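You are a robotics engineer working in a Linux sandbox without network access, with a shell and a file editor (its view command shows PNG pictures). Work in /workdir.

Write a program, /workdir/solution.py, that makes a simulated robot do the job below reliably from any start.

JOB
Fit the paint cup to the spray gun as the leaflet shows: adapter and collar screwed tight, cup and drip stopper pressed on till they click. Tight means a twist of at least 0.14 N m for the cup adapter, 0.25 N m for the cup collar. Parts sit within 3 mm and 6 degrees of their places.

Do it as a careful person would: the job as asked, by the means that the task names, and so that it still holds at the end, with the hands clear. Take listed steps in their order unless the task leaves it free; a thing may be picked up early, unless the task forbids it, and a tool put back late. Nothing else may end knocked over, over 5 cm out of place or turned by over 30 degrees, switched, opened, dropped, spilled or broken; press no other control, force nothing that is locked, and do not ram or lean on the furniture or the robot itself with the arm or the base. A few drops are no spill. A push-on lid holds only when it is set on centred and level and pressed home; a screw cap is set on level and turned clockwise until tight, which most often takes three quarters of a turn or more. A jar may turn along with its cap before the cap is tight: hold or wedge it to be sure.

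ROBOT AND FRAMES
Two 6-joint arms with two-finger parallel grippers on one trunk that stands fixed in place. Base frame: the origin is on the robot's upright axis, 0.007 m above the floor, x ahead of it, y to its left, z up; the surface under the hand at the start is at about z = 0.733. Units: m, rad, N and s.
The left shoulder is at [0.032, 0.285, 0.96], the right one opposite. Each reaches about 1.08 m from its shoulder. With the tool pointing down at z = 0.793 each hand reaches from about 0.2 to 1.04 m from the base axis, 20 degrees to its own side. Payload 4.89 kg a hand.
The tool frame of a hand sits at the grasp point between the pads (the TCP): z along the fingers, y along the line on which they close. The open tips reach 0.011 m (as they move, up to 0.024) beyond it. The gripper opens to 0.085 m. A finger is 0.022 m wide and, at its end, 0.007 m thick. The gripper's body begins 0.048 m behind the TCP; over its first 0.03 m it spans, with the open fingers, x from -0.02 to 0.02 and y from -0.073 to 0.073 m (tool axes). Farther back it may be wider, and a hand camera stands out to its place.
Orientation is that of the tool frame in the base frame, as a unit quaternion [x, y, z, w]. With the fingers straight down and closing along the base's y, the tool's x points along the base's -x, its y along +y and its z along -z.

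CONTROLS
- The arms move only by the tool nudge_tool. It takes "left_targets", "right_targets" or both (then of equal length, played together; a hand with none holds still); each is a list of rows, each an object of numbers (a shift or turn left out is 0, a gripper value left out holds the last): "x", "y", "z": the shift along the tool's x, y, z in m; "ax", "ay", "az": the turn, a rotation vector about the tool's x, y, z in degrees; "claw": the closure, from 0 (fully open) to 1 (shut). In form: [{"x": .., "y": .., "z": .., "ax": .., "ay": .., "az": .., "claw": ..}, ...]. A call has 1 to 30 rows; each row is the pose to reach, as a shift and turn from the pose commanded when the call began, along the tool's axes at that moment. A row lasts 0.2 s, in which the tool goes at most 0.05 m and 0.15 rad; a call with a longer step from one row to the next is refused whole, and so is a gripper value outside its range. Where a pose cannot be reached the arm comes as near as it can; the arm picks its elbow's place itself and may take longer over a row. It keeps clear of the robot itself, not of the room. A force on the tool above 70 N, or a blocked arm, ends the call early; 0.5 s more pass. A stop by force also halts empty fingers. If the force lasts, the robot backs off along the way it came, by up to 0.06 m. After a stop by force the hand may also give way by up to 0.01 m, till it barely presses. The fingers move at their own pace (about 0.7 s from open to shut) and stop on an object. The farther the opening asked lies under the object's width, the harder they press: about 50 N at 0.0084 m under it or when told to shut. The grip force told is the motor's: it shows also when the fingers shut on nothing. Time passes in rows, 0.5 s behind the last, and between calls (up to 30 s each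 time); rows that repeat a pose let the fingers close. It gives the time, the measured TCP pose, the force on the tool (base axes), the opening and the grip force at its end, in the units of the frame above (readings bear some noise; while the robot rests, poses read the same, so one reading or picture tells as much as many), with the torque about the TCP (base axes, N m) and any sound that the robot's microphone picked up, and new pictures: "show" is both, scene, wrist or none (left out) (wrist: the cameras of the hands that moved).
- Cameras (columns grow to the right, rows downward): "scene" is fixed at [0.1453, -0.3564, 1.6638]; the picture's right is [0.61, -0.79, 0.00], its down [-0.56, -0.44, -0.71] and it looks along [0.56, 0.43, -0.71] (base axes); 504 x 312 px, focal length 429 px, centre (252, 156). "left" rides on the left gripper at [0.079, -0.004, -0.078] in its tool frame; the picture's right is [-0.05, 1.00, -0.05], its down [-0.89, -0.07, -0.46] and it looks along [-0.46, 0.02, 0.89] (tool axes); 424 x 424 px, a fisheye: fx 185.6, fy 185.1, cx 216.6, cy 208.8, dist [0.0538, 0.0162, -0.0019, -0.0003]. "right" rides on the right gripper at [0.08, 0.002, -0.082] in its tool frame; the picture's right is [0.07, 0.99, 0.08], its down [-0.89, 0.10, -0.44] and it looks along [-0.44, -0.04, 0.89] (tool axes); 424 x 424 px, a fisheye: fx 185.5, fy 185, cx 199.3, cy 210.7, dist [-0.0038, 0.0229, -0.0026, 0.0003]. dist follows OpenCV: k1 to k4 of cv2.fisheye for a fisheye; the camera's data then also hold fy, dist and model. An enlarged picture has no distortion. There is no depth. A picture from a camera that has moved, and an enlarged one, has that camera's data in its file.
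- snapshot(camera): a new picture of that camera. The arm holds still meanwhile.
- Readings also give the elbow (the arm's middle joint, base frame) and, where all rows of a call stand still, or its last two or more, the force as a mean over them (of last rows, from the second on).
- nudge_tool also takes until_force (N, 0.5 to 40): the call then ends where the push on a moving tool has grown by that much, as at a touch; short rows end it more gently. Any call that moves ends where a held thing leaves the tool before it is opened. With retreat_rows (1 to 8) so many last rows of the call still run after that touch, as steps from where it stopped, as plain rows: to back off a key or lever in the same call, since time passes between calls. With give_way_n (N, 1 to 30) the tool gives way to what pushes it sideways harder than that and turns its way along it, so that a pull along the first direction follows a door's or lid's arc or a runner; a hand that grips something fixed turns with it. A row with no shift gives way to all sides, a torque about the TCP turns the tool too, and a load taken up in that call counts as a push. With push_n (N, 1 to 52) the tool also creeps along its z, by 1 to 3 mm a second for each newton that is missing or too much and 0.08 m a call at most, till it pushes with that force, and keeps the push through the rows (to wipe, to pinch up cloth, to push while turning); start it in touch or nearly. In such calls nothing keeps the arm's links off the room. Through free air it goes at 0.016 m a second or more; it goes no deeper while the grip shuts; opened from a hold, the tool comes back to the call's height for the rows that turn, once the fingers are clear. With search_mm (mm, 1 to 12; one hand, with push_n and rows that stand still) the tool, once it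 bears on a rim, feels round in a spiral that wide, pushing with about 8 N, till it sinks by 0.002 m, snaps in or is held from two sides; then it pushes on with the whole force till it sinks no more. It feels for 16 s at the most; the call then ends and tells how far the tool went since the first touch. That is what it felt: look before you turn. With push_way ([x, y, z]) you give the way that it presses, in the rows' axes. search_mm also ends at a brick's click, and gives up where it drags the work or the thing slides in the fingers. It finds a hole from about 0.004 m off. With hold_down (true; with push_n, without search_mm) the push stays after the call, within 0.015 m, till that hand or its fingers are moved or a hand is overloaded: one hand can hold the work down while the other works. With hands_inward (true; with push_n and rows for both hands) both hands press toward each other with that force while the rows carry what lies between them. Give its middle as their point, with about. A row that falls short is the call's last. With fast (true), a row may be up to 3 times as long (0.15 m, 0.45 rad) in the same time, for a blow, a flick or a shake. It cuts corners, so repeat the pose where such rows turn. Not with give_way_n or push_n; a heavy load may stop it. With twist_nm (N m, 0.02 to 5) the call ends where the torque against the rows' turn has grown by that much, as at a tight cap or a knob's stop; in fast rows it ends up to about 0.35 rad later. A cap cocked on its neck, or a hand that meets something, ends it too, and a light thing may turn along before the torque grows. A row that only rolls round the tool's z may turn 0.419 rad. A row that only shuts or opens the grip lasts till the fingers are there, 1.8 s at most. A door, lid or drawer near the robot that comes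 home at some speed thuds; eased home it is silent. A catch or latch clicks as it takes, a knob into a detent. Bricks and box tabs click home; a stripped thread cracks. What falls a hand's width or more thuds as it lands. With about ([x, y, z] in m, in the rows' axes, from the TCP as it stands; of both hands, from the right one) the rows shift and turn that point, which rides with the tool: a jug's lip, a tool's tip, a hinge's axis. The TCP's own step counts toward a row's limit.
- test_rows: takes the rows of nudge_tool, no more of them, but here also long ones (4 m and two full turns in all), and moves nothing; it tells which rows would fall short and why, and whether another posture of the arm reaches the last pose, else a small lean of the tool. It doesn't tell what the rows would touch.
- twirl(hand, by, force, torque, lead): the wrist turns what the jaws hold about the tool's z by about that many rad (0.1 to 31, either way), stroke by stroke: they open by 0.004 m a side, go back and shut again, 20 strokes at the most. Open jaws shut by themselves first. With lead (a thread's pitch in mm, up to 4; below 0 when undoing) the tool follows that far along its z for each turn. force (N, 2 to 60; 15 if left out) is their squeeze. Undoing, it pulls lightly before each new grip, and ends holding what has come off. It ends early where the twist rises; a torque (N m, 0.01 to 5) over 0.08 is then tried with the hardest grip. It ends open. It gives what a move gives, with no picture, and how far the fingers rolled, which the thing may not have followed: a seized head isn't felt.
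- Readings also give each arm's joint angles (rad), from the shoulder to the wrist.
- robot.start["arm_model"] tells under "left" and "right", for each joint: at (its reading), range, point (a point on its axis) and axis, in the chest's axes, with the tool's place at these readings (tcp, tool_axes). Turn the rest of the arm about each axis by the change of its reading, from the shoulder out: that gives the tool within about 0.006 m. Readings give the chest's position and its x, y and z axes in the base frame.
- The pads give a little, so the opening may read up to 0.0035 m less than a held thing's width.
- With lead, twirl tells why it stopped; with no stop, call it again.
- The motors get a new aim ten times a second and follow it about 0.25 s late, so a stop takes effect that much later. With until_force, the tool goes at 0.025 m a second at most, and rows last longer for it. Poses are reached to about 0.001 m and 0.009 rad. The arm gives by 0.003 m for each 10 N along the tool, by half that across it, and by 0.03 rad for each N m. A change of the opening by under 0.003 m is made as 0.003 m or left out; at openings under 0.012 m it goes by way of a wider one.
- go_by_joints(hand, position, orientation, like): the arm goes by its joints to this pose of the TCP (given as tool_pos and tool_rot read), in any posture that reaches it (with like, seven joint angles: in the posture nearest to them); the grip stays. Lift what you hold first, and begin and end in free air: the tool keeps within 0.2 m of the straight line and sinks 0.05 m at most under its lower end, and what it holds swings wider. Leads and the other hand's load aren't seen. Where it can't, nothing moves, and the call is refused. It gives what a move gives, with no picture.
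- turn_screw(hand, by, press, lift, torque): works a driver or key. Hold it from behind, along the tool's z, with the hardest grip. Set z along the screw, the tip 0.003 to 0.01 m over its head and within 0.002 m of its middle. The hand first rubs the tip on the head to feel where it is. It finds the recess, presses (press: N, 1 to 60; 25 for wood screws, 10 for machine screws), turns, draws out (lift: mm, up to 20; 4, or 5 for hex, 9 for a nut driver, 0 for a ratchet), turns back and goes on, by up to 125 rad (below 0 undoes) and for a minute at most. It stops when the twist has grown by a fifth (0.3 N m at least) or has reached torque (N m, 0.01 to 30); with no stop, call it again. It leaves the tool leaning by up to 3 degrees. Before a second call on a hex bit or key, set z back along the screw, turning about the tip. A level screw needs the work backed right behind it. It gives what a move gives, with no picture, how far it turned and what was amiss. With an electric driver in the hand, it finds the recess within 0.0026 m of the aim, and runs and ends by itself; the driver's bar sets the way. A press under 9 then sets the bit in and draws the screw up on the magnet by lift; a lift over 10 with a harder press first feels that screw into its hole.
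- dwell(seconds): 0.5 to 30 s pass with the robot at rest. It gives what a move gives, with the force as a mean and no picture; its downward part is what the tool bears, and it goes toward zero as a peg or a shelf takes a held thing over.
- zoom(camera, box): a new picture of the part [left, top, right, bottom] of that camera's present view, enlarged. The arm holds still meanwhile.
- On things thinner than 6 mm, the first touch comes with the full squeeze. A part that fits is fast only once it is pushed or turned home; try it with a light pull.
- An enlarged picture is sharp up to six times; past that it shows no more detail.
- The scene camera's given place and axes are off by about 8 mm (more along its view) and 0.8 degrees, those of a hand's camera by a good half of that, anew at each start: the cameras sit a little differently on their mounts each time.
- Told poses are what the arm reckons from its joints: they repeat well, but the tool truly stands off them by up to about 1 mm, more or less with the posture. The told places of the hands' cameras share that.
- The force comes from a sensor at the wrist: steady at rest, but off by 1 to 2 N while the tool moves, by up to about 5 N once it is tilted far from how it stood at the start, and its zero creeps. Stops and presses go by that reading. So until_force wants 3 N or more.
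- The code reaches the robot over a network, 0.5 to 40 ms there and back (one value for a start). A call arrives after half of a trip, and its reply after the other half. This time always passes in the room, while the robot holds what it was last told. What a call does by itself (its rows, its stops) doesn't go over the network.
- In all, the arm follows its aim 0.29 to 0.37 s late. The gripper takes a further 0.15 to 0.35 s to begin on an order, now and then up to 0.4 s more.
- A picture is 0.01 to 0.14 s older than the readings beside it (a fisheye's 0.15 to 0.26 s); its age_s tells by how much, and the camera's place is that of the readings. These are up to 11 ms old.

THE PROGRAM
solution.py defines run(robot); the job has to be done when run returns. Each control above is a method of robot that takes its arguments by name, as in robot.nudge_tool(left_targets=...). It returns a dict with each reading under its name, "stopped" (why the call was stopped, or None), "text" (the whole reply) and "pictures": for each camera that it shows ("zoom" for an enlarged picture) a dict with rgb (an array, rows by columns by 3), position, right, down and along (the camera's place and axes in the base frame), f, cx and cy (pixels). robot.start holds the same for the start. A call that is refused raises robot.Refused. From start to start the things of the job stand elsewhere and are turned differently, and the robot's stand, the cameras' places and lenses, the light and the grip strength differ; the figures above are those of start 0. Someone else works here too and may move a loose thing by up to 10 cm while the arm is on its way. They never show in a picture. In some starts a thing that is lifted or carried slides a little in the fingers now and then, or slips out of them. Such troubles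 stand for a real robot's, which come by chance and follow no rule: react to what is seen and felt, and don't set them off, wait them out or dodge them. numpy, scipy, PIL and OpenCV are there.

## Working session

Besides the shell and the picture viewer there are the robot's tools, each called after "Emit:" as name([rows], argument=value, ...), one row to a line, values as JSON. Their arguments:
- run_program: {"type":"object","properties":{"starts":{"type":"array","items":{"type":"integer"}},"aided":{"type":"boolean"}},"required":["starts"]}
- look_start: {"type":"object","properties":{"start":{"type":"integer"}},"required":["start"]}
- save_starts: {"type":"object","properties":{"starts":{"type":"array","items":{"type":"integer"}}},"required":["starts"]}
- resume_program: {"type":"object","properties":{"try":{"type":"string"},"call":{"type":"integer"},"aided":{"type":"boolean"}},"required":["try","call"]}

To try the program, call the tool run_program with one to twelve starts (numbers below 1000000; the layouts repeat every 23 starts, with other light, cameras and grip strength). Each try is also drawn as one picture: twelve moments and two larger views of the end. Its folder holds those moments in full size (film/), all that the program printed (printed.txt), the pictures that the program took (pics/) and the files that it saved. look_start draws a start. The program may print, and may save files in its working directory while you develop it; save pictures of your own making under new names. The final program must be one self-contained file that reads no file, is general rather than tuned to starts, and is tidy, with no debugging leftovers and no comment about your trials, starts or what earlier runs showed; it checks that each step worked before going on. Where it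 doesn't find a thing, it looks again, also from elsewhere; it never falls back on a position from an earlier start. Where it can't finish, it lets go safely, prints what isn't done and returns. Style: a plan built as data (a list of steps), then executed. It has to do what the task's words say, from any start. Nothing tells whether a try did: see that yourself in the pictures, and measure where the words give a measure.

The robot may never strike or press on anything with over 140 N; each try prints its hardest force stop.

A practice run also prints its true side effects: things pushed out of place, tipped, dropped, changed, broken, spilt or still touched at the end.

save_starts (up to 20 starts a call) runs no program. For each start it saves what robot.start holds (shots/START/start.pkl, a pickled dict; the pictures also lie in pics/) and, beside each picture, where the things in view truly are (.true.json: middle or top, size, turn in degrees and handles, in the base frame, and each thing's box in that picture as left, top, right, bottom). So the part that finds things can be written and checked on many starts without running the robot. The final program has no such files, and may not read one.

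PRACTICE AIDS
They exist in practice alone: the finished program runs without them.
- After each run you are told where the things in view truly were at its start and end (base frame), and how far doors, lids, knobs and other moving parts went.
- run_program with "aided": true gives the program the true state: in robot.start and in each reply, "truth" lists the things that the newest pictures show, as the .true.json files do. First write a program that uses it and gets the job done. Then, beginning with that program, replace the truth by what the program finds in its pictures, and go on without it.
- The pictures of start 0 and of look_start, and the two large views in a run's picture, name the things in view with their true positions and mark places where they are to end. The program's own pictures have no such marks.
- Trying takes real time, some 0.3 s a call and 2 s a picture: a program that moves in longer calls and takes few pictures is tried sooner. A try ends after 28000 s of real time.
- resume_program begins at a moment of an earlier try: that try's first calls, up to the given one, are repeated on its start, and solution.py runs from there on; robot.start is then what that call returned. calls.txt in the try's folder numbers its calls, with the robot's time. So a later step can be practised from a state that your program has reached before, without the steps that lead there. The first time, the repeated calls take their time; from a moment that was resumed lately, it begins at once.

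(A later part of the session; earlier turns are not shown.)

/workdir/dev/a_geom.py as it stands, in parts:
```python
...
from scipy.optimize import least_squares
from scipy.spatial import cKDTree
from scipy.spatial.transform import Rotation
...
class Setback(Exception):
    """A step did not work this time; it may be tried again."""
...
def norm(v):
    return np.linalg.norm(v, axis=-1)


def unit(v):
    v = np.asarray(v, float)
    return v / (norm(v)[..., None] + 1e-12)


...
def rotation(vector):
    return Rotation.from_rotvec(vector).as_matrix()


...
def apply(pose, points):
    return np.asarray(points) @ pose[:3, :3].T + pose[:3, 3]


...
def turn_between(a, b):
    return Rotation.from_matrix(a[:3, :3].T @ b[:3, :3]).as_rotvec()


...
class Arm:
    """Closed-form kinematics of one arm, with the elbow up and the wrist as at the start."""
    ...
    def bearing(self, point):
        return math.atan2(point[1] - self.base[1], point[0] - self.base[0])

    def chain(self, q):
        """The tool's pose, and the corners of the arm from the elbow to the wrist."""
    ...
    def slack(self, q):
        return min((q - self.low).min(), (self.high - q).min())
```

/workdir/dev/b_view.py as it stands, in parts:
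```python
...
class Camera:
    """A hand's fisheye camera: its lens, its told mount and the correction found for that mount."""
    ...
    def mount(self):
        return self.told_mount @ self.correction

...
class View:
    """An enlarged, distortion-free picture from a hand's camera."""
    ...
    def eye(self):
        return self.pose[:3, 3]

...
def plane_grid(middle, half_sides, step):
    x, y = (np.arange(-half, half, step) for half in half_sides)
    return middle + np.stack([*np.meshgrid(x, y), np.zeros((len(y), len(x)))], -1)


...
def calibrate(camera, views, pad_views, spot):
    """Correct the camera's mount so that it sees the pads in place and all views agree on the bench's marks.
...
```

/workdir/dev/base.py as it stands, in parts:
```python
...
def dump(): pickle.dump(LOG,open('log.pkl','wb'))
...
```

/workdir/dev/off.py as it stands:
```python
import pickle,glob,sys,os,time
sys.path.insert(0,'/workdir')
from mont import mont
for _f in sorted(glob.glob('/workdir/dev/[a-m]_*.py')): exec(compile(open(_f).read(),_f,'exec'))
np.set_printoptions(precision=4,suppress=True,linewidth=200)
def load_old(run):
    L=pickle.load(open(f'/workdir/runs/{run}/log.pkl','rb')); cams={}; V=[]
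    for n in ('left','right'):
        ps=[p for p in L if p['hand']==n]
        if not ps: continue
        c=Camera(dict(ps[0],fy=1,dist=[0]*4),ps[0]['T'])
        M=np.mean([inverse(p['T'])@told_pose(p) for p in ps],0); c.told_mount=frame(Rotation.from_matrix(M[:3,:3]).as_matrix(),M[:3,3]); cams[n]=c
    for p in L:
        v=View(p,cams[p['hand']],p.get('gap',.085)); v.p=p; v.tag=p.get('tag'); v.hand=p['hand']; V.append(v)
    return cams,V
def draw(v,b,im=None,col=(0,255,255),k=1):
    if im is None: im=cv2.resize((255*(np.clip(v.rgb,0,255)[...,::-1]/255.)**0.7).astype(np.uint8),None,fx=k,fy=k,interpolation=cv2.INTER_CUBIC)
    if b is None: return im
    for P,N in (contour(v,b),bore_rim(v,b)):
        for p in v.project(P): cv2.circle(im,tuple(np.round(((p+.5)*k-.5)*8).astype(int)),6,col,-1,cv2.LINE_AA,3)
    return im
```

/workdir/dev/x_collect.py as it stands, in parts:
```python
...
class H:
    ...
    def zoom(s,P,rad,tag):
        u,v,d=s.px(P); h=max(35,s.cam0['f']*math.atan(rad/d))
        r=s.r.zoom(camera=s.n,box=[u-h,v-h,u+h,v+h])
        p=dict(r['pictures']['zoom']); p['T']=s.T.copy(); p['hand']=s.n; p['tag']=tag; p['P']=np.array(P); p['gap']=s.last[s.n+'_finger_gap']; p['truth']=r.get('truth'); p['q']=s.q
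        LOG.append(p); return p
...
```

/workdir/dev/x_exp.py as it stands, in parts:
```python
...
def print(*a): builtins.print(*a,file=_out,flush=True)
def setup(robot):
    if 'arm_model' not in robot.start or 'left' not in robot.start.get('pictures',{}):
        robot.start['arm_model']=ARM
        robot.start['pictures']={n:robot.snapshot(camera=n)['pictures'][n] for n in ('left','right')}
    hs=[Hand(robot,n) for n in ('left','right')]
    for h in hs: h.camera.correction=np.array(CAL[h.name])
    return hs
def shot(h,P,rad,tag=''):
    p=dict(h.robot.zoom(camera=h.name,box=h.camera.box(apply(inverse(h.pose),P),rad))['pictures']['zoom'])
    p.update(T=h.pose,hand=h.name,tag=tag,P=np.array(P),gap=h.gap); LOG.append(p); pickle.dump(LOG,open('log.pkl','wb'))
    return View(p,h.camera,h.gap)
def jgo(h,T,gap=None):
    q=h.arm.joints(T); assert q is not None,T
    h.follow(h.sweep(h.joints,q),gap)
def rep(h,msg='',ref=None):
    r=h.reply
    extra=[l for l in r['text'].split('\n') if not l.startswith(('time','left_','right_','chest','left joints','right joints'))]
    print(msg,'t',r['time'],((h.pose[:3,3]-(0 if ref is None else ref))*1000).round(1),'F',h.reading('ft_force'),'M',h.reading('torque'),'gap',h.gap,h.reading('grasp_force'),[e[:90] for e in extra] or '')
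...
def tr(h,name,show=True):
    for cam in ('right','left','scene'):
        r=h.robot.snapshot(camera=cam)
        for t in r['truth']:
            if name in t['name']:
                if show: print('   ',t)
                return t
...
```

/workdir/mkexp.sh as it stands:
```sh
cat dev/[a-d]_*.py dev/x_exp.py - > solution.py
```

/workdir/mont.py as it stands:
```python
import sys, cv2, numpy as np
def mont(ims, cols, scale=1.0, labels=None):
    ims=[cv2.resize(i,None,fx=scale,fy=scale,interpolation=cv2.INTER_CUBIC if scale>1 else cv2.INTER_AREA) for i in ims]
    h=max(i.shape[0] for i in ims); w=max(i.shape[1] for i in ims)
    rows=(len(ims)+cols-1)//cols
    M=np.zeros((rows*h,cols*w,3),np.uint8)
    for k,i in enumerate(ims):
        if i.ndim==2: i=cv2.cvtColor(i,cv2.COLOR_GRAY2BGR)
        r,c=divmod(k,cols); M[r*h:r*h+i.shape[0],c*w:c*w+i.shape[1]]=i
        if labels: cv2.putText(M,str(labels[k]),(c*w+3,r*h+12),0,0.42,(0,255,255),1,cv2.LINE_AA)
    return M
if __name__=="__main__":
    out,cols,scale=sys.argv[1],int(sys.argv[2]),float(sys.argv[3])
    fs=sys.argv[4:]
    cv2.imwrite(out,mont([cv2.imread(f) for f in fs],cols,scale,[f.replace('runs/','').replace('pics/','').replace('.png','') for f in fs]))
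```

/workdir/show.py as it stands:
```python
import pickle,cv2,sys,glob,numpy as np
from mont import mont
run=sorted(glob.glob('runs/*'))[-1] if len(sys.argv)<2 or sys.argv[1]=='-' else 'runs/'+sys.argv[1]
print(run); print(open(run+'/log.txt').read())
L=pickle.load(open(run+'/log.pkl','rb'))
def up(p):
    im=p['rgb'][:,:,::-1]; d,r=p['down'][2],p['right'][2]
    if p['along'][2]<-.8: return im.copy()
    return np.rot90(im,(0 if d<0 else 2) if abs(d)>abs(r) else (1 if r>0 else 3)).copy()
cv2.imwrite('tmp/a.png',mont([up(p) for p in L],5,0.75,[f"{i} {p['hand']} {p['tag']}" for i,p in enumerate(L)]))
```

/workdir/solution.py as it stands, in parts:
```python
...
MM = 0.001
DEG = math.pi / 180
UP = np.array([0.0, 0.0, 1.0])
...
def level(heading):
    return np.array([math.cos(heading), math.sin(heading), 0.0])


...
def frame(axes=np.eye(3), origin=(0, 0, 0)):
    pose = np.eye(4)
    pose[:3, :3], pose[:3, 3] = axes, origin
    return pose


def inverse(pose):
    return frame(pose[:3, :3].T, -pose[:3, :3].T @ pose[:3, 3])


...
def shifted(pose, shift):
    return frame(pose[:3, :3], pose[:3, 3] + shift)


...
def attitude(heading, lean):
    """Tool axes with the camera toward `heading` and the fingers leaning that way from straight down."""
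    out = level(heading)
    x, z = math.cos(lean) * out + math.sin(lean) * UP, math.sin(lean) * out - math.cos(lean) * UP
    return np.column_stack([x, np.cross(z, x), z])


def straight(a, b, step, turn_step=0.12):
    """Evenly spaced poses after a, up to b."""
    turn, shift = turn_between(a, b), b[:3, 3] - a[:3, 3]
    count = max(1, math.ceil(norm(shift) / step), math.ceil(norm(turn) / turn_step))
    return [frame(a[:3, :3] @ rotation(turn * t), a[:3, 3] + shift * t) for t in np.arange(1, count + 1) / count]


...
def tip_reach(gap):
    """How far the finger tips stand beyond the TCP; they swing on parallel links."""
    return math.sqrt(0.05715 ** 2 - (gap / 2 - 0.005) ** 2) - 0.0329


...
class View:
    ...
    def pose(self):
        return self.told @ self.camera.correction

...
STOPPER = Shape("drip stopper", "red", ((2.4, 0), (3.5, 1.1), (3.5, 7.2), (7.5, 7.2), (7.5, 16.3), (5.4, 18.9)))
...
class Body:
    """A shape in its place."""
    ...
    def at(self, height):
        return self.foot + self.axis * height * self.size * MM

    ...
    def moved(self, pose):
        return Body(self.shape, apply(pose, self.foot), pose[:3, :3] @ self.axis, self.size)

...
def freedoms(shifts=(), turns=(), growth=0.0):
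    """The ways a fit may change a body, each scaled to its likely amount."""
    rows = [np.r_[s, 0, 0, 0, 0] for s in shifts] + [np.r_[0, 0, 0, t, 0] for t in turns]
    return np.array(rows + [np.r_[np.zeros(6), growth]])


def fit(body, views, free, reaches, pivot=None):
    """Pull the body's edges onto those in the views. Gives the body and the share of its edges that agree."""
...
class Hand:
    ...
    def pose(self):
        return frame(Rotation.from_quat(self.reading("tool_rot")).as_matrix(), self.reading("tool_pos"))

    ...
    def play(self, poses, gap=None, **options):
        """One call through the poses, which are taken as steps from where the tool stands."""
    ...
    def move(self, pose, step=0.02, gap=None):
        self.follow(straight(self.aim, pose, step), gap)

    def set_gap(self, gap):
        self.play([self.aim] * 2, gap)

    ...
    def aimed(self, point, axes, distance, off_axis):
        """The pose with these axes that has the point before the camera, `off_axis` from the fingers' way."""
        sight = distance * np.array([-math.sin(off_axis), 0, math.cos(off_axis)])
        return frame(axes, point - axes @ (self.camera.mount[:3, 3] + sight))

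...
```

```bash
cd /workdir && python3 show.py | cut -c1-220
```

```text
runs/021_start0
hold t 642.6 [ 0.3 -0.  -0. ] F [-1.1  1.8 -1.3] M [-0.21 -0.19 -0.17] gap 0.0706 0.0 
grip t 644.9 [ 0.1 -0.1 -0. ] F [-1.   2.1 -1.5] M [-0.24 -0.22 -0.26] gap 0.0472 48.6 
-25 270 9.5 every row is in reach
-25 255 5.8 every row is in reach
-25 240 5.1 every row is in reach
-25 225 -1.1 every row is in reach
-25 210 1.7 every row is in reach
-25 195 -0.4 every row is in reach
-25 180 7.7 every row is in reach
-25 165 -0.6 every row is in reach
-15 250 6.0 every row is in reach
-15 220 4.0 every row is in reach
-15 190 6.3 every row is in reach
-35 270 9.5 every row is in reach
-35 240 6.4 every row is in reach
-35 210 -2.6 every row is in reach
-35 180 -1.5 every row is in reach
at t 647.2 [0.  0.5 0.5] F [-0.5 -0.5 -1.4] M [ 0.12 -0.1  -0.03] gap 0.0698 0.0 
(array([-0.015, -0.21 ]), np.float64(0.005))
grip t 652.9 [0.2 0.2 0.4] F [ 0.1 -2.1  0.8] M [0.25 0.17 0.03] gap 0.0551 50.0 
(array([-0.   , -0.208]), np.float64(0.07))
0 (array([ 0.238, -0.487]), np.float64(0.048)) [ 0.7 -1.9 -0.1] [(-59.0, 0), (151.0, 0), (-42.0, 0)]
1 (array([ 0.387, -0.662]), np.float64(0.038)) [ 0.9 -4.1 -0.6] [(-61.0, 0), (150.0, 0), (-42.0, 0)]
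(array([-0.078, -0.345]), np.float64(0.004)) [(-61.0, 0), (151.0, 0), (-42.0, 0)]
[(-61.0, 0), (150.0, 0), (-42.0, 0)]
```

```bash
cd /workdir && tail -1 runs/021_start0/calls.txt; sed -n '/^def rows/,/^def run/p' solution.py | grep -v '^def run' >> dev/x_exp.py; sh mkexp.sh <<'EOF'
def run(robot):
    L,R=setup(robot)
    jgo(L,L.aimed(IN+UP*.11,attitude(-70*DEG,70*DEG),.36,0))
    jgo(R,shifted(R.pose,[-.08,-.06,.03])); tr(R,'stopper')
    ax=level(55*DEG); b=Body(STOPPER,np.array([.713,-.038,Z+.0075])-ax*.00945,ax,1)
    A=attitude(55*DEG,-20*DEG); G=frame(A,b.at(18)-A@[0,0,tip_reach(.015)-.0035])
    jgo(R,shifted(G,UP*.25),.035); R.move(shifted(G,UP*.04),.04)
    v=shot(R,b.middle,.02,'near'); b2,s=fit(b,[v],freedoms([(.003,0,0),(0,.003,0)],[UP*.2]),[.003,.001,.0005],b.middle); print(b2,s); b=b2
    A=attitude(math.atan2(b.axis[1],b.axis[0]),-20*DEG); G=frame(A,b.at(18)-A@[0,0,tip_reach(.015)-.0035])
    R.move(G,.01); rep(R,'at',G[:3,3]); R.set_gap(.003); rep(R,'grip',G[:3,3]); held=b.moved(inverse(R.pose))
    R.move(shifted(G,UP*.1)); b=held.moved(R.pose); v=shot(R,b.middle,.02,'held'); T=R.pose
    b2,s=fit(b,[v],freedoms([T[:3,0]*.002,T[:3,2]*.002],[T[:3,1]*.05]),[.002,.001,.0005],b.middle); print(held,b2.moved(inverse(T)),s)
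    A=attitude(-5*DEG,70*DEG); seat=IN+UP*(.0035+.0751+.0007+.0296-.0072); held=Body(STOPPER,held.foot*[1,0,1],held.axis,1); P=frame(A,seat-A@held.foot); ref=P[:3,3]
    jgo(R,frame(attitude(200*DEG,0),[.65,-.1,1.08])); jgo(R,frame(attitude(0*DEG,20*DEG),[.7,-.1,1.08]))
    jgo(R,shifted(P,[-.03,0,.06])); R.move(shifted(P,UP*.015),.01); rep(R,'hover',ref); shot(L,seat+UP*.015,.02,'hover'); shot(R,seat+UP*.015,.03,'hover')
    R.play(straight(R.aim,shifted(P,-UP*.004),.001),until_force=5); rep(R,'down',ref)
    R.aim=shifted(P,UP*(R.pose[2,3]-P[2,3])); a0=R.aim; shot(L,seat+UP*.015,.02,'down')
    for k in range(8):
        R.play([shifted(R.aim,-UP*2*MM)]*3); rep(R,'push',ref)
    R.move(a0); rep(R,'unload',ref); R.move(shifted(a0,UP*.002)); rep(R,'pull',ref); R.move(a0)
    R.set_gap(.035); R.move(shifted(R.aim@frame(origin=[0,0,-.03]),UP*.02));  shot(L,seat+UP*.015,.02,'end'); shot(R,seat+UP*.015,.03,'end'); tr(R,'stopper')
EOF
```

```text
439 677.4 s snapshot
```

Emit:
resume_program(try="021_start0", call=439, aided=true)

```text
start 0: the program crashed; ended at 677 s after 2 calls; force stops 0; side effects: none; picture: runs/022_start0/film.png
truly, at the start (base frame, m): inlet strainer middle [0.605, 0.255, 0.748], turned -6.0 degrees; cup sieve middle [0.733, 0.122, 0.744], turned -141.0 degrees; cup lid middle [0.627, 0.064, 0.748], turned 128.0 degrees; cup adapter middle [0.804, -0.157, 0.746], turned 171.0 degrees; paint cup middle [0.719, -0.166, 0.757], turned -2.0 degrees; cup collar middle [0.88, -0.342, 0.745], turned -22.0 degrees; drip stopper middle [0.713, -0.038, 0.74], turned -125.0 degrees; cup holder middle [0.766, 0.301, 0.741], turned -49.0 degrees
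truly, at the end (base frame, m): cup sieve middle [0.852, 0.037, 0.94], turned -101.0 degrees; cup lid middle [0.852, 0.037, 0.959], turned 165.0 degrees; cup adapter middle [0.853, 0.037, 0.865], turned -42.0 degrees; paint cup middle [0.853, 0.037, 0.905], turned 150.0 degrees; cup collar middle [0.853, 0.037, 0.944], turned -61.0 degrees; drip stopper middle [0.713, -0.038, 0.74], turned -125.0 degrees; cup holder middle [0.766, 0.301, 0.741], turned -49.0 degrees; leaflet middle [1.096, 0.294, 0.859], turned -104.0 degrees
Traceback (most recent call last):
  File "solution.py", line 753, in run
    jgo(L,L.aimed(IN+UP*.11,attitude(-70*DEG,70*DEG),.36,0))
    ~~~^^^^^^^^^^^^^^^^^^^^^^^^^^^^^^^^^^^^^^^^^^^^^^^^^^^^^
  File "solution.py", line 719, in jgo
    q=h.arm.joints(T); assert q is not None,T
                              ^^^^^^^^^^^^^
AssertionError: [[ 0.117  -0.9397  0.3214  0.752 ]
 [-0.3214 -0.342  -0.883   0.3145]
 [ 0.9397 -0.     -0.342   1.0025]
 [ 0.      0.      0.      1.    ]]
```

```bash
cd /workdir && python3 show.py | sed 's/shape=Shape([^]]*foot_bore=0.0)//g' | cut -c1-260
```

```text
runs/022_start0
Traceback (most recent call last):
  File "/workdir/show.py", line 5, in <module>
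    L=pickle.load(open(run+'/log.pkl','rb'))
                  ~~~~^^^^^^^^^^^^^^^^^^^^^
FileNotFoundError: [Errno 2] No such file or directory: 'runs/022_start0/log.pkl'
```

View /workdir/tmp/a.png

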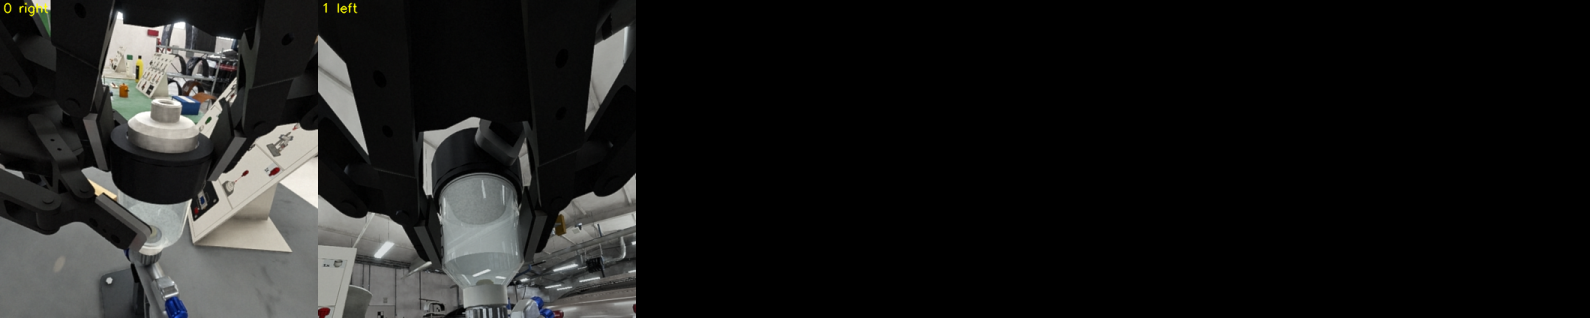

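```bash
cd /workdir && sed -n '/^def run/,$p' solution.py | sed 's/attitude(-70\*DEG,70\*DEG),.36,0/attitude(122*DEG,-60*DEG),.38,20*DEG/' > tmp/r.py && sh mkexp.sh < tmp/r.py
```

```text
(no output)
```

Emit:
resume_program(try="021_start0", call=439, aided=true)

```text
start 0: the program ran to its end; ended at 731 s after 37 calls; force stops 0; side effects: none; picture: runs/023_start0/film.png
truly, at the start (base frame, m): inlet strainer middle [0.605, 0.255, 0.748], turned -6.0 degrees; cup sieve middle [0.733, 0.122, 0.744], turned -141.0 degrees; cup lid middle [0.627, 0.064, 0.748], turned 128.0 degrees; cup adapter middle [0.804, -0.157, 0.746], turned 171.0 degrees; paint cup middle [0.719, -0.166, 0.757], turned -2.0 degrees; cup collar middle [0.88, -0.342, 0.745], turned -22.0 degrees; drip stopper middle [0.713, -0.038, 0.74], turned -125.0 degrees; cup holder middle [0.766, 0.301, 0.741], turned -49.0 degrees
truly, at the end (base frame, m): cup sieve middle [0.852, 0.037, 0.94], turned -101.0 degrees; cup lid middle [0.852, 0.037, 0.959], turned 165.0 degrees; cup adapter middle [0.853, 0.037, 0.865], turned -42.0 degrees; paint cup middle [0.853, 0.037, 0.905], turned 150.0 degrees; cup collar middle [0.853, 0.037, 0.944], turned -61.0 degrees; drip stopper middle [0.852, 0.037, 0.976], turned 173.0 degrees; cup holder middle [0.766, 0.301, 0.741], turned -49.0 degrees; leaflet middle [1.096, 0.294, 0.859], turned -104.0 degrees
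```

```bash
cd /workdir && python3 show.py | sed 's/shape=Shape([^]]*foot_bore=0.0)//g' | cut -c1-260
```

```text
runs/023_start0
    {'name': 'drip stopper', 'centre': [0.713, -0.038, 0.74], 'size': [0.015, 0.015, 0.019], 'yaw': -125.0, 'tilt': 90, 'foot_top_z': [0.733, 0.748]}
Body(, foot=array([ 0.7084, -0.046 ,  0.7405]), axis=array([0.5573, 0.8303, 0.    ]), size=np.float64(1.0)) 0.9875
at t 692.2 [ 0.   0.7 -0.1] F [-0.2 -1.1 -1. ] M [0.1  0.   0.02] gap 0.0353 0.1 
grip t 694.0 [ 0.   0.7 -0.1] F [-0.3 -1.1 -0.7] M [0.12 0.   0.02] gap 0.0144 49.5 
Body(, foot=array([-0.0175,  0.0005,  0.0269]), axis=array([ 0.9404, -0.0037, -0.3401]), size=np.float64(1.0)) Body(, foot=array([-0.0175,  0.0005,  0.0263]), axis=array([ 0.9412, -0.0037, -0.338 ]), size=np.float64(1.0)) 0.8125
hover t 709.9 [ 0.4 -0.1 15.2] F [-0.5 -0.5 -3.1] M [ 0.01 -0.48  0.07] gap 0.0144 49.5 
down t 714.0 [-0.2 -0.2  2.5] F [ 0.1 -1.3 -1.8] M [ 0.05 -0.47  0.17] gap 0.0144 50.0 ['stopped in row 18 (right hand): the force on the tool changed by as much as was asked; the']
push t 715.3 [-0.   0.   2.3] F [ 0.1 -1.2  1. ] M [ 0.04 -0.5   0.12] gap 0.0144 49.5 
push t 716.5 [-0.4  0.   2.2] F [ 0.2 -1.2  4.4] M [ 0.04 -0.6   0.14] gap 0.0144 49.5 
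push t 717.8 [-0.8  0.1  2.1] F [ 0.7 -0.9  8.4] M [ 0.03 -0.62  0.09] gap 0.0144 49.8 
push t 719.0 [-0.7  0.4  2. ] F [ 0.1 -1.8 11.5] M [-0.02 -0.71  0.06] gap 0.0144 49.6 
push t 720.2 [-0.4  0.2  1.7] F [-0.9 -1.2 14.3] M [-0.02 -0.81  0.08] gap 0.0144 49.9 
push t 721.5 [-1.  -0.3  0.6] F [ 0.  -2.  16.8] M [-0.02 -0.84  0.05] gap 0.0144 49.6 ['heard: snap']
push t 722.7 [-1.1 -0.3  0.5] F [ 0.1 -2.1 20.4] M [-0.05 -0.88  0.02] gap 0.0144 49.7 
push t 724.0 [-1.1 -0.4  0.4] F [ 0.7 -2.1 23.4] M [-0.08 -1.01  0.01] gap 0.0144 50.0 
unload t 724.8 [-0.1 -0.2  1.1] F [-1.1 -2.7 -3.2] M [ 0.04 -0.48  0.06] gap 0.0144 50.2 
pull t 725.6 [-0.  -0.4  1.2] F [ -1.4  -1.8 -10.7] M [ 0.08 -0.31  0.08] gap 0.0144 50.1 
    {'name': 'drip stopper', 'centre': [0.852, 0.037, 0.976], 'size': [0.015, 0.015, 0.019], 'yaw': 173.0, 'tilt': 0, 'foot_top_z': [0.967, 0.986]}
```

```bash
cd /workdir && cat > tmp/t.py <<'EOF'
exec(open('dev/off.py').read())
ims=[];lab=[]
cams,V=load_old('023_start0'); ims+=[draw(v,None) for v in V if v.hand=='right']
cams,V=load_old('007_start0'); print([(v.hand,v.tag) for v in V]); ims+=[draw(v,None) for v in V[:4]]
cams,V=load_old('005_start7'); ims+=[draw(v,None) for v in V if v.tag=='wide']; ims+=[draw(v,None) for v in V if v.tag=='tile'][8:12]
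cv2.imwrite('tmp/a.png',mont(ims,4,.85))
EOF
python3 tmp/t.py
```

```text
[('left', 'inlet'), ('left', 'inlet'), ('left', 'inlet'), ('right', 'inlet'), ('left', 'held'), ('left', 'hover'), ('right', 'hover'), ('left', 'down'), ('right', 'down')]
```

View /workdir/tmp/a.png

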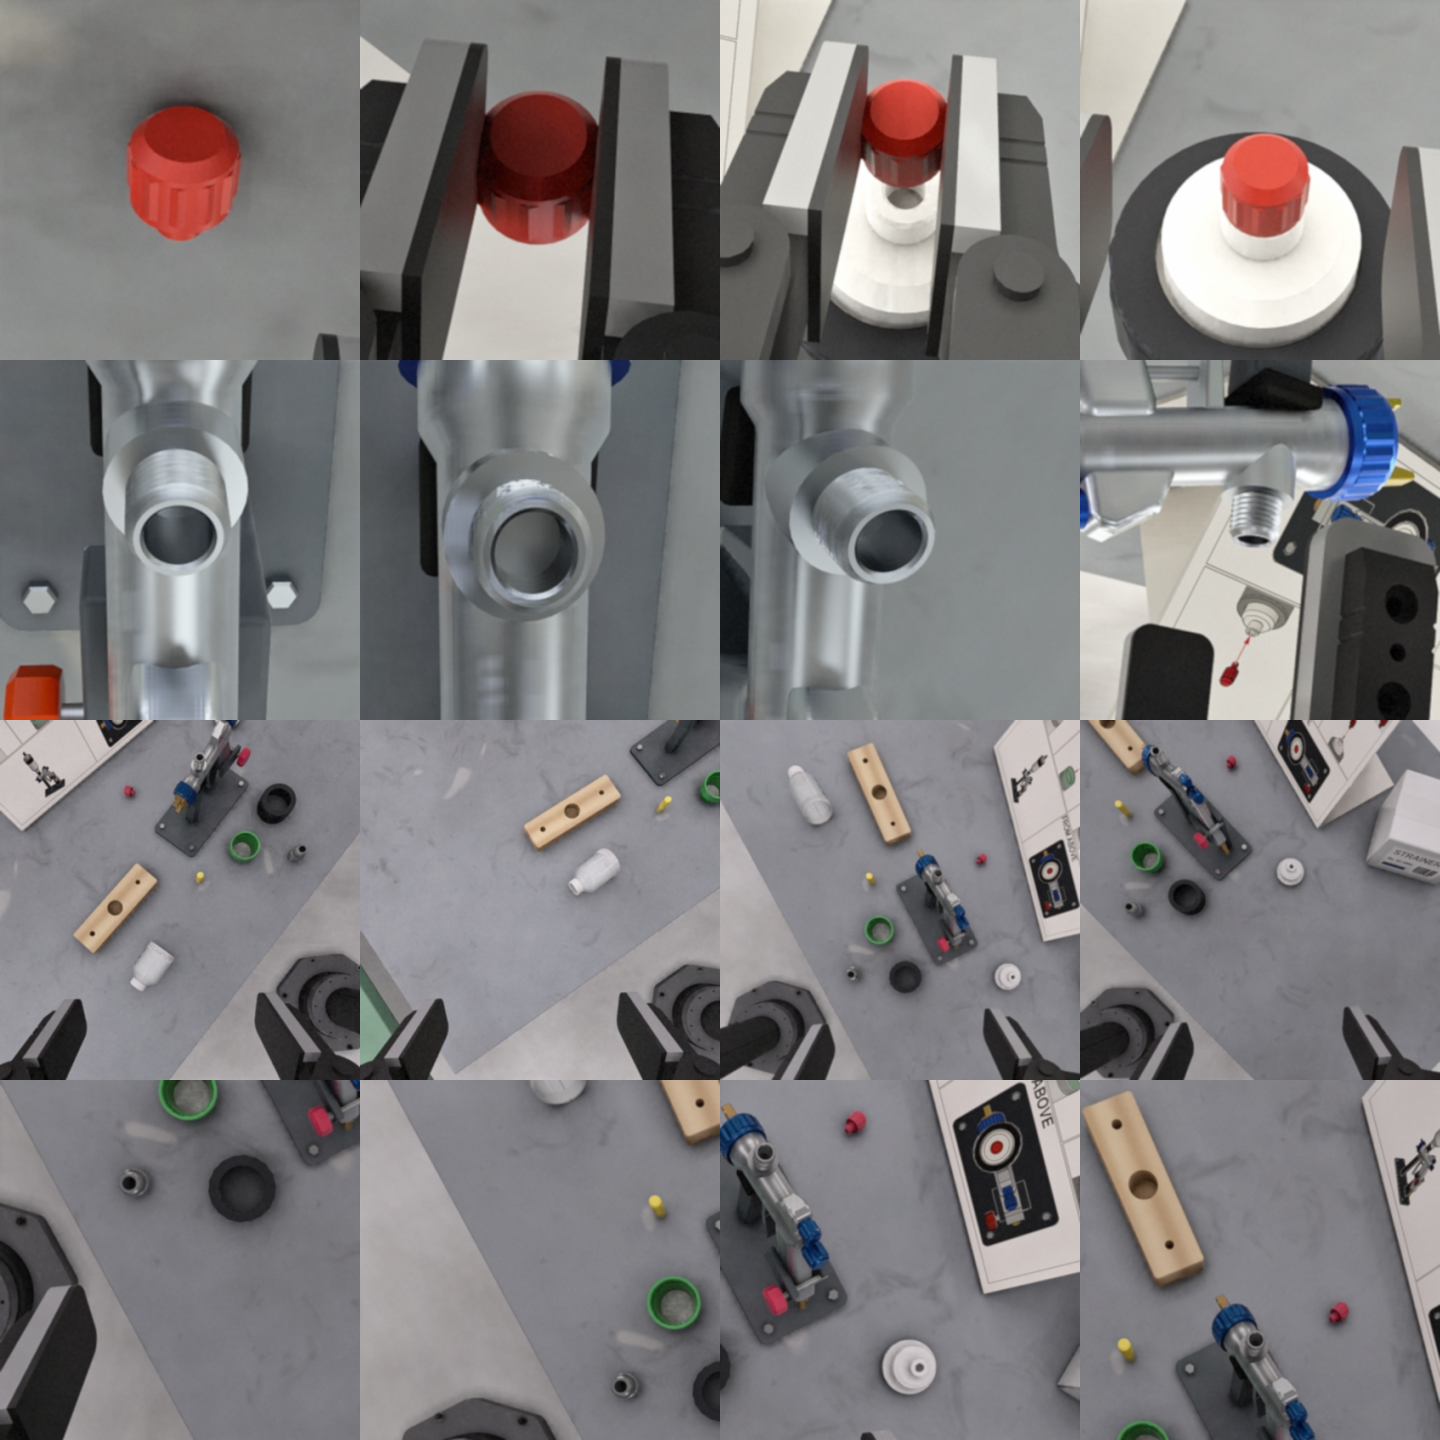

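```bash
cd /workdir && mkdir -p old && cp -r dev old/dev_exp && cat > dev/d_hand.py <<'EOF'


# ---------------------------------------------------------------- the hands

OPEN = 0.0853
OPENINGS = ((0.0, 0.0127, 0.0343, 0.0591, OPEN), (1.0, 0.85, 0.6, 0.3, 0.0))  # gaps, and the closures that give them


@functools.lru_cache
def hand_balls(gap):
    """Balls (x, y, z, radius) that cover the gripper and its camera, in the tool frame."""
    tip, face = tip_reach(gap) / MM, gap / 2 / MM
    finger = [(x, face + 4, tip - back, 4) for x in (-7, 0, 7) for back in (4, 11)]
    finger += [(x, face + 7, tip - back, 7) for x in (-4, 4) for back in (18, 27, 36)]
    finger += [(0, face + 12, tip - 45, 13), (0, face + 24, tip - 50, 12), (0, face / 2 + 44, tip / 2 - 67, 12)]
    finger += [(x, y, z, 10) for x in (-10, 10) for y, z in ((face * 0.7 + 9, tip * 0.7 - 54), (face * 0.4 + 11, -57))]
    finger += [(0, 63, -84, 13), (0, 22, -76, 23), (-42, 20, -99, 24)]
    middle = [(0, 0, -68, 21), (81, 0, -98, 25), (55, 0, -113, 14)] + [(0, 0, z, 41) for z in (-115, -143, -172, -200)]
    return np.r_[finger, np.array(finger) * [1, -1, 1, 1], middle] * MM


def apart(a, b):
    """The least distance between two sets of balls."""
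    return (cdist(a[:, :3], b[:, :3]) - a[:, 3:] - b[:, 3]).min()


class Hand:
    """One arm with its gripper and camera."""

    def __init__(self, robot, name):
        self.robot, self.name, self.reply = robot, name, robot.start
        self.arm = Arm(robot.start, name)
        self.camera = Camera(robot.start["pictures"][name], self.pose)
        self.aim = self.pose  # the pose last commanded, from which the rows of a call count
        self.load = None  # the body that it holds, in the tool frame

    def reading(self, name):
        return np.array(self.reply[f"{self.name}_{name}"])

    @property
    def pose(self):
        return frame(Rotation.from_quat(self.reading("tool_rot")).as_matrix(), self.reading("tool_pos"))

    @property
    def joints(self):
        return np.delete(self.reading("joint angles"), 2)

    @property
    def gap(self):
        return float(self.reading("finger_gap"))

    def heard(self, *sounds):
        return any(sound in line for line in self.reply["text"].splitlines() if "heard" in line for sound in sounds)

    def play(self, poses, gap=None, **options):
        """One call through the poses. Tells whether one of the stops asked for ended it."""
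        back, rows = inverse(self.aim), []
        for pose in poses:
            step = back @ pose
            values = (*step[:3, 3], *np.degrees(turn_between(np.eye(4), step)))
            rows.append({key: round(float(v), 6) for key, v in zip(("x", "y", "z", "ax", "ay", "az"), values)})
            if gap is not None:
                rows[-1]["claw"] = float(np.interp(gap, *OPENINGS))
        self.reply = self.robot.nudge_tool(**{f"{self.name}_targets": rows}, **options)
        note_reply(self)  #DBG
        stopped = self.reply["stopped"]
        if "out of reach" in self.reply["text"] or (stopped and "asked" not in stopped):
            self.aim = self.pose
            raise Setback(f"the {self.name} hand did not get there ({stopped or 'out of reach'})")
        if not stopped:
            self.aim = poses[-1]
        elif "until_force" in options:
            way = unit((poses[-1] - self.aim)[:3, 3])
            self.aim = shifted(self.aim, way * (way @ (self.pose - self.aim)[:3, 3]))
        else:
            self.aim = self.pose
        return bool(stopped)

    def follow(self, poses, gap=None):
        """Move through free air. There the tool stands at its aim, to within the arm's smallest step."""
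        for first in range(0, len(poses), 27):
            chunk = poses[first:first + 27]
            self.play(straight(self.aim, chunk[0], 0.048, 0.14) + chunk[1:], gap)
            miss, twist = (self.pose - self.aim)[:3, 3], turn_between(self.aim, self.pose)
            self.aim = shifted(self.aim @ frame(rotation(twist - twist.clip(-0.005, 0.005))),
                               miss - miss.clip(-0.4 * MM, 0.4 * MM))

    def move(self, pose, step=0.02, gap=None):
        self.follow(straight(self.aim, pose, step), gap)

    def feel(self, shift, force, step=0.005):
        """Shift the tool until it touches something. Tells whether it did."""
        poses = straight(self.aim, shifted(self.aim, shift), max(step, norm(shift) / 29))
        return self.play(poses, until_force=force)

    def set_gap(self, gap):
        self.play([self.aim] * 2, gap)

    def rest(self):
        self.reply = self.robot.dwell(seconds=0.5)

    def look(self, point, radius):
        box = self.camera.box(apply(inverse(self.pose), point), radius)
        return View(self.robot.zoom(camera=self.name, box=box)["pictures"]["zoom"], self.camera, self.gap)

    def aimed(self, point, axes, distance):
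        """The pose with these axes that has the point before the camera, clear of the fingers."""
        sight = distance * unit([-0.25, 0, 1])
        return frame(axes, point - axes @ (self.camera.mount[:3, 3] + sight))

    def sweep(self, a, b):
        """The tool's poses, a row apart, as the joints turn evenly from a to b."""
        coarse = [self.arm.chain(q)[0] for q in np.linspace(a, b, 9)]
        pace = max(max(norm(p[:3, 3] - q[:3, 3]) / 0.04, norm(turn_between(p, q)) / 0.125)
                   for p, q in zip(coarse, coarse[1:]))
        return [self.arm.chain(q)[0] for q in np.linspace(a, b, math.ceil(8 * pace) + 1)[1:]]

    def balls(self, q, gap):
        """Balls (x, y, z, radius) that cover the hand and the arm; the forearm's come last."""
        tool, (elbow, first, second, wrist) = self.arm.chain(q)
        own = hand_balls(round(gap, 3))
        centres = [wrist, second, (wrist + second) / 2, (first + second) / 2, elbow + second - first,
                   *np.linspace(elbow, first, 7)]
        radii = [0.068, 0.068, 0.045, 0.045, 0.08, 0.075, 0.06, 0.05, 0.05, 0.05, 0.05, 0.06]
        return np.c_[np.r_[apply(tool, own[:, :3]), centres], np.r_[own[:, 3], radii]]
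EOF
sed -i 's/^from scipy.spatial import cKDTree/from scipy.spatial import cKDTree\nfrom scipy.spatial.distance import cdist/' dev/a_geom.py
cat > dev/e_room.py <<'EOF'


class Space:
    """The room left to one hand by the bench, the things on it and the other arm."""

    def __init__(self, hand, other_balls, bench, points):
        self.hand, self.other_balls, self.bench, self.things = hand, other_balls, bench, cKDTree(points)

    def clearance(self, q, gap, load=None):
        """How near the arm comes to anything. Finger tips may skim the bench."""
        balls = self.hand.balls(q, gap)
        if (balls[:, 2] - 1.2 * balls[:, 3]).min() < self.bench or apart(balls[:-12], balls[-7:]) < 0.01:
            return -1.0
        if load:
            balls = np.r_[balls, [(*apply(self.hand.arm.chain(q)[0], load.middle), load.extent)]]
        near = self.things.query(balls[:, :3], distance_upper_bound=0.12)[0] - balls[:, 3]
        return min(near.min(), apart(balls, self.other_balls))

    def room_for(self, poses, gap):
        """The least clearance along poses that follow one another; negative if the arm cannot go that way."""
        joints = []
        for pose in poses:
            q = self.hand.arm.joints(pose)
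            if q is None or (joints and abs(q - joints[-1]).max() > 1):
                return -1.0
            joints.append(q)
        return min(self.clearance(q, gap) for q in joints)

    def route(self, goal, gap):
        """Joint angles by which the arm gets to a goal, keeping further off everything as it leaves its ends."""
        hand, start = self.hand, self.hand.joints

        def leeway(q):
            tool = hand.arm.chain(q)[0]
            return min(self.clearance(q, gap, hand.load), tool[2, 3] - self.bench - 0.05)

        def is_free(a, b):
            steps = np.linspace(a, b, 2 + int(norm((b - a) * [1, 1, 0.7, 0.4, 0.3, 0.12]) / 0.02))
            return all(leeway(q) >= min(0.025, *(room - 0.004 + 0.03 * norm(q - end) for end, room in ends))
                       for stride in (5, 1) for q in steps[stride // 2::stride])

        def detours():
            yield []
            for lift in (0.08, 0.16, 0.3, 0.5):
                for up in np.array([[0, -lift, 0, -lift, 0, 0], [0, -2 * lift, 2 * lift, 0, 0, 0]]):
                    yield from ([start + up], [goal + up], [start + up, goal + up])
            for _ in range(150):
                change = np.random.normal([0, -0.3, 0.1, -0.1, 0, 0], 0.25, (2, 6))
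                yield [start + change[0], goal + change[1]]

        ends = [(q, leeway(q)) for q in (start, goal)]
        for stops in detours():
            way = [start, *stops, goal]
            if all(hand.arm.slack(q) >= 0 for q in stops) and all(is_free(a, b) for a, b in zip(way, way[1:])):
                return way
        raise Setback(f"no free way for the {hand.name} arm")

    def travel(self, pose, gap=None):
        hand, goal = self.hand, self.hand.arm.joints(pose)
        if goal is None:
            raise Setback(f"a pose is beyond the {hand.name} arm's reach")
        way = self.route(goal, max(hand.gap, gap or 0))
        hand.follow([row for a, b in zip(way, way[1:]) for row in hand.sweep(a, b)] + [pose] * 2, gap)
EOF
cat > dev/x_log.py <<'EOF'


# ---------------------------------------------------------------- development only
import pickle, builtins, sys, time, traceback
np.set_printoptions(precision=4,suppress=True,linewidth=200)
_out=open('log.txt','w'); _pics=open('views.pkl','wb'); _T=[0,0,0]
def _fmt(a):
    if isinstance(a,Body): return f'<{a.shape.name.split()[1]} {(a.foot*1000).round(1)} ax {a.axis.round(3)} x{a.size:.3f}>'
    if isinstance(a,(float,np.floating)): return f'{a:.4g}'
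    if isinstance(a,(list,tuple)): return '['+', '.join(_fmt(x) for x in a)+']'
    return str(a)
def note(*a): builtins.print(f'{_T[0]:6.1f} c{_T[2]} v{_T[1]-1}',*[_fmt(x) for x in a],file=_out,flush=True)
def print(*a): builtins.print(*a); note('PRINT',*a)
def note_reply(h):
    _T[0]=h.reply['time']
    for l in h.reply['text'].split('\n'):
        if not l.startswith(('time','left_','right_','chest')) and 'asked' not in l: note('  !',l[:230])
def keep(**d): pickle.dump(d,_pics); _pics.flush()
def _plain(b): return None if b is None else (b.shape.name,b.foot,b.axis,b.size)
_view_init=View.__init__
def _logged(self,picture,camera,gap):
    _view_init(self,picture,camera,gap); f=sys._getframe(1); h=f.f_locals.get('self')
    tag=[x.name for x in traceback.extract_stack()[:-2] if not x.name.startswith('<')][-1]
    self.number=_T[1]; _T[1]+=1
    keep(kind='view',picture=dict(picture),hand=h.name,gap=gap,tag=tag,point=f.f_locals.get('point'),camera=dict(camera.__dict__),load=_plain(h.load),time=_T[0])
View.__init__=_logged
_fit=fit
def fit(body,views,*a,**k):
    r=_fit(body,views,*a,**k); keep(kind='fit',views=[v.number for v in views],before=_plain(body),after=_plain(r[0]),support=r[1]); return r
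class _Counted:
    def __init__(s,r): s.r=r; s.start=r.start; s.Refused=r.Refused
    def __getattr__(s,n):
        def call(**k): r=getattr(s.r,n)(**k); _T[2]+=1; return r
        return call
_run=run
def run(robot):
    t=time.process_time()
    try: _run(_Counted(robot))
    finally: note('cpu',time.process_time()-t)
EOF
sed -i "s/    print(\(.*#DBG\)/    note(\1/" dev/b_view.py
cat > tmp/collect.py <<'EOF'

class Job:
    def __init__(self, robot):
        self.hands = [Hand(robot, name) for name in ("left", "right")]
        self.bench = 0.738
        self.middle = np.mean([hand.pose[1, 3] for hand in self.hands])
        grid = plane_grid(np.array([0.9, self.middle, self.bench]), (0.4, 0.8), 0.02).reshape(-1, 3)
        self.clutter = grid + UP * np.interp(grid[:, :1], (0.95, 1.05), (0.15, 0.27))
    def other(self, hand): return self.hands[hand is self.hands[0]]
    def space(self, hand):
        other = self.other(hand)
        return Space(hand, other.balls(other.joints, other.gap), self.bench, self.clutter)
    def park(self, hand):
        self.space(hand).travel(frame(attitude(math.pi, 0), hand.arm.base + [0.36, 0.13 * hand.arm.side, 0.16]))
    def face(self, hand, point, heading, lean, distance):
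        space = self.space(hand)
        for more in range(8):
            axes = attitude(hand.arm.bearing(point) + heading * DEG, (lean + math.copysign(6 * more, math.cos(heading * DEG))) * DEG)
            pose = hand.aimed(point, axes, distance * (1 + 0.07 * more))
            if space.room_for([pose], OPEN) > 0.025:
                space.travel(pose, OPEN); note('face',hand.name,heading,lean,more)
                return True
        note('cannot face',hand.name,point,heading,lean)
        return False
def run(robot):
    job = Job(robot)
    for hand in job.hands:
        job.park(job.other(hand))
        side = hand.arm.side
        spot = np.array([0.74, job.middle + side * 0.15, job.bench])
        views, pads = [], []
        for heading, lean in ((40, 35), (100, -15), (180, 0), (180, -25), (260, -15), (320, 35)):
            if job.face(hand, spot, heading, lean, 0.35):
                views.append(hand.look(spot, 0.11))
                pads.append(hand.look(apply(hand.pose, [0, 0, 0.005]), OPEN / 2 + 0.012))
        pads[0].rgb = np.median([view.rgb for view in pads], axis=0)
        try: job.bench = calibrate(hand.camera, views, pads[:1], spot)
        except Setback as e: note(e)
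        def survey():
          for across in (0.03, 0.22, 0.42):
            point = np.array([0.79, job.middle + side * across, job.bench])
            if job.face(hand, point, 320, 22, 0.44):
                for x in (-0.1, 0.1): hand.look(point + [x, 0, 0], 0.21)
        survey()
EOF
cat dev/[a-e]_*.py tmp/collect.py dev/x_log.py > solution.py
```

```text
(no output)
```

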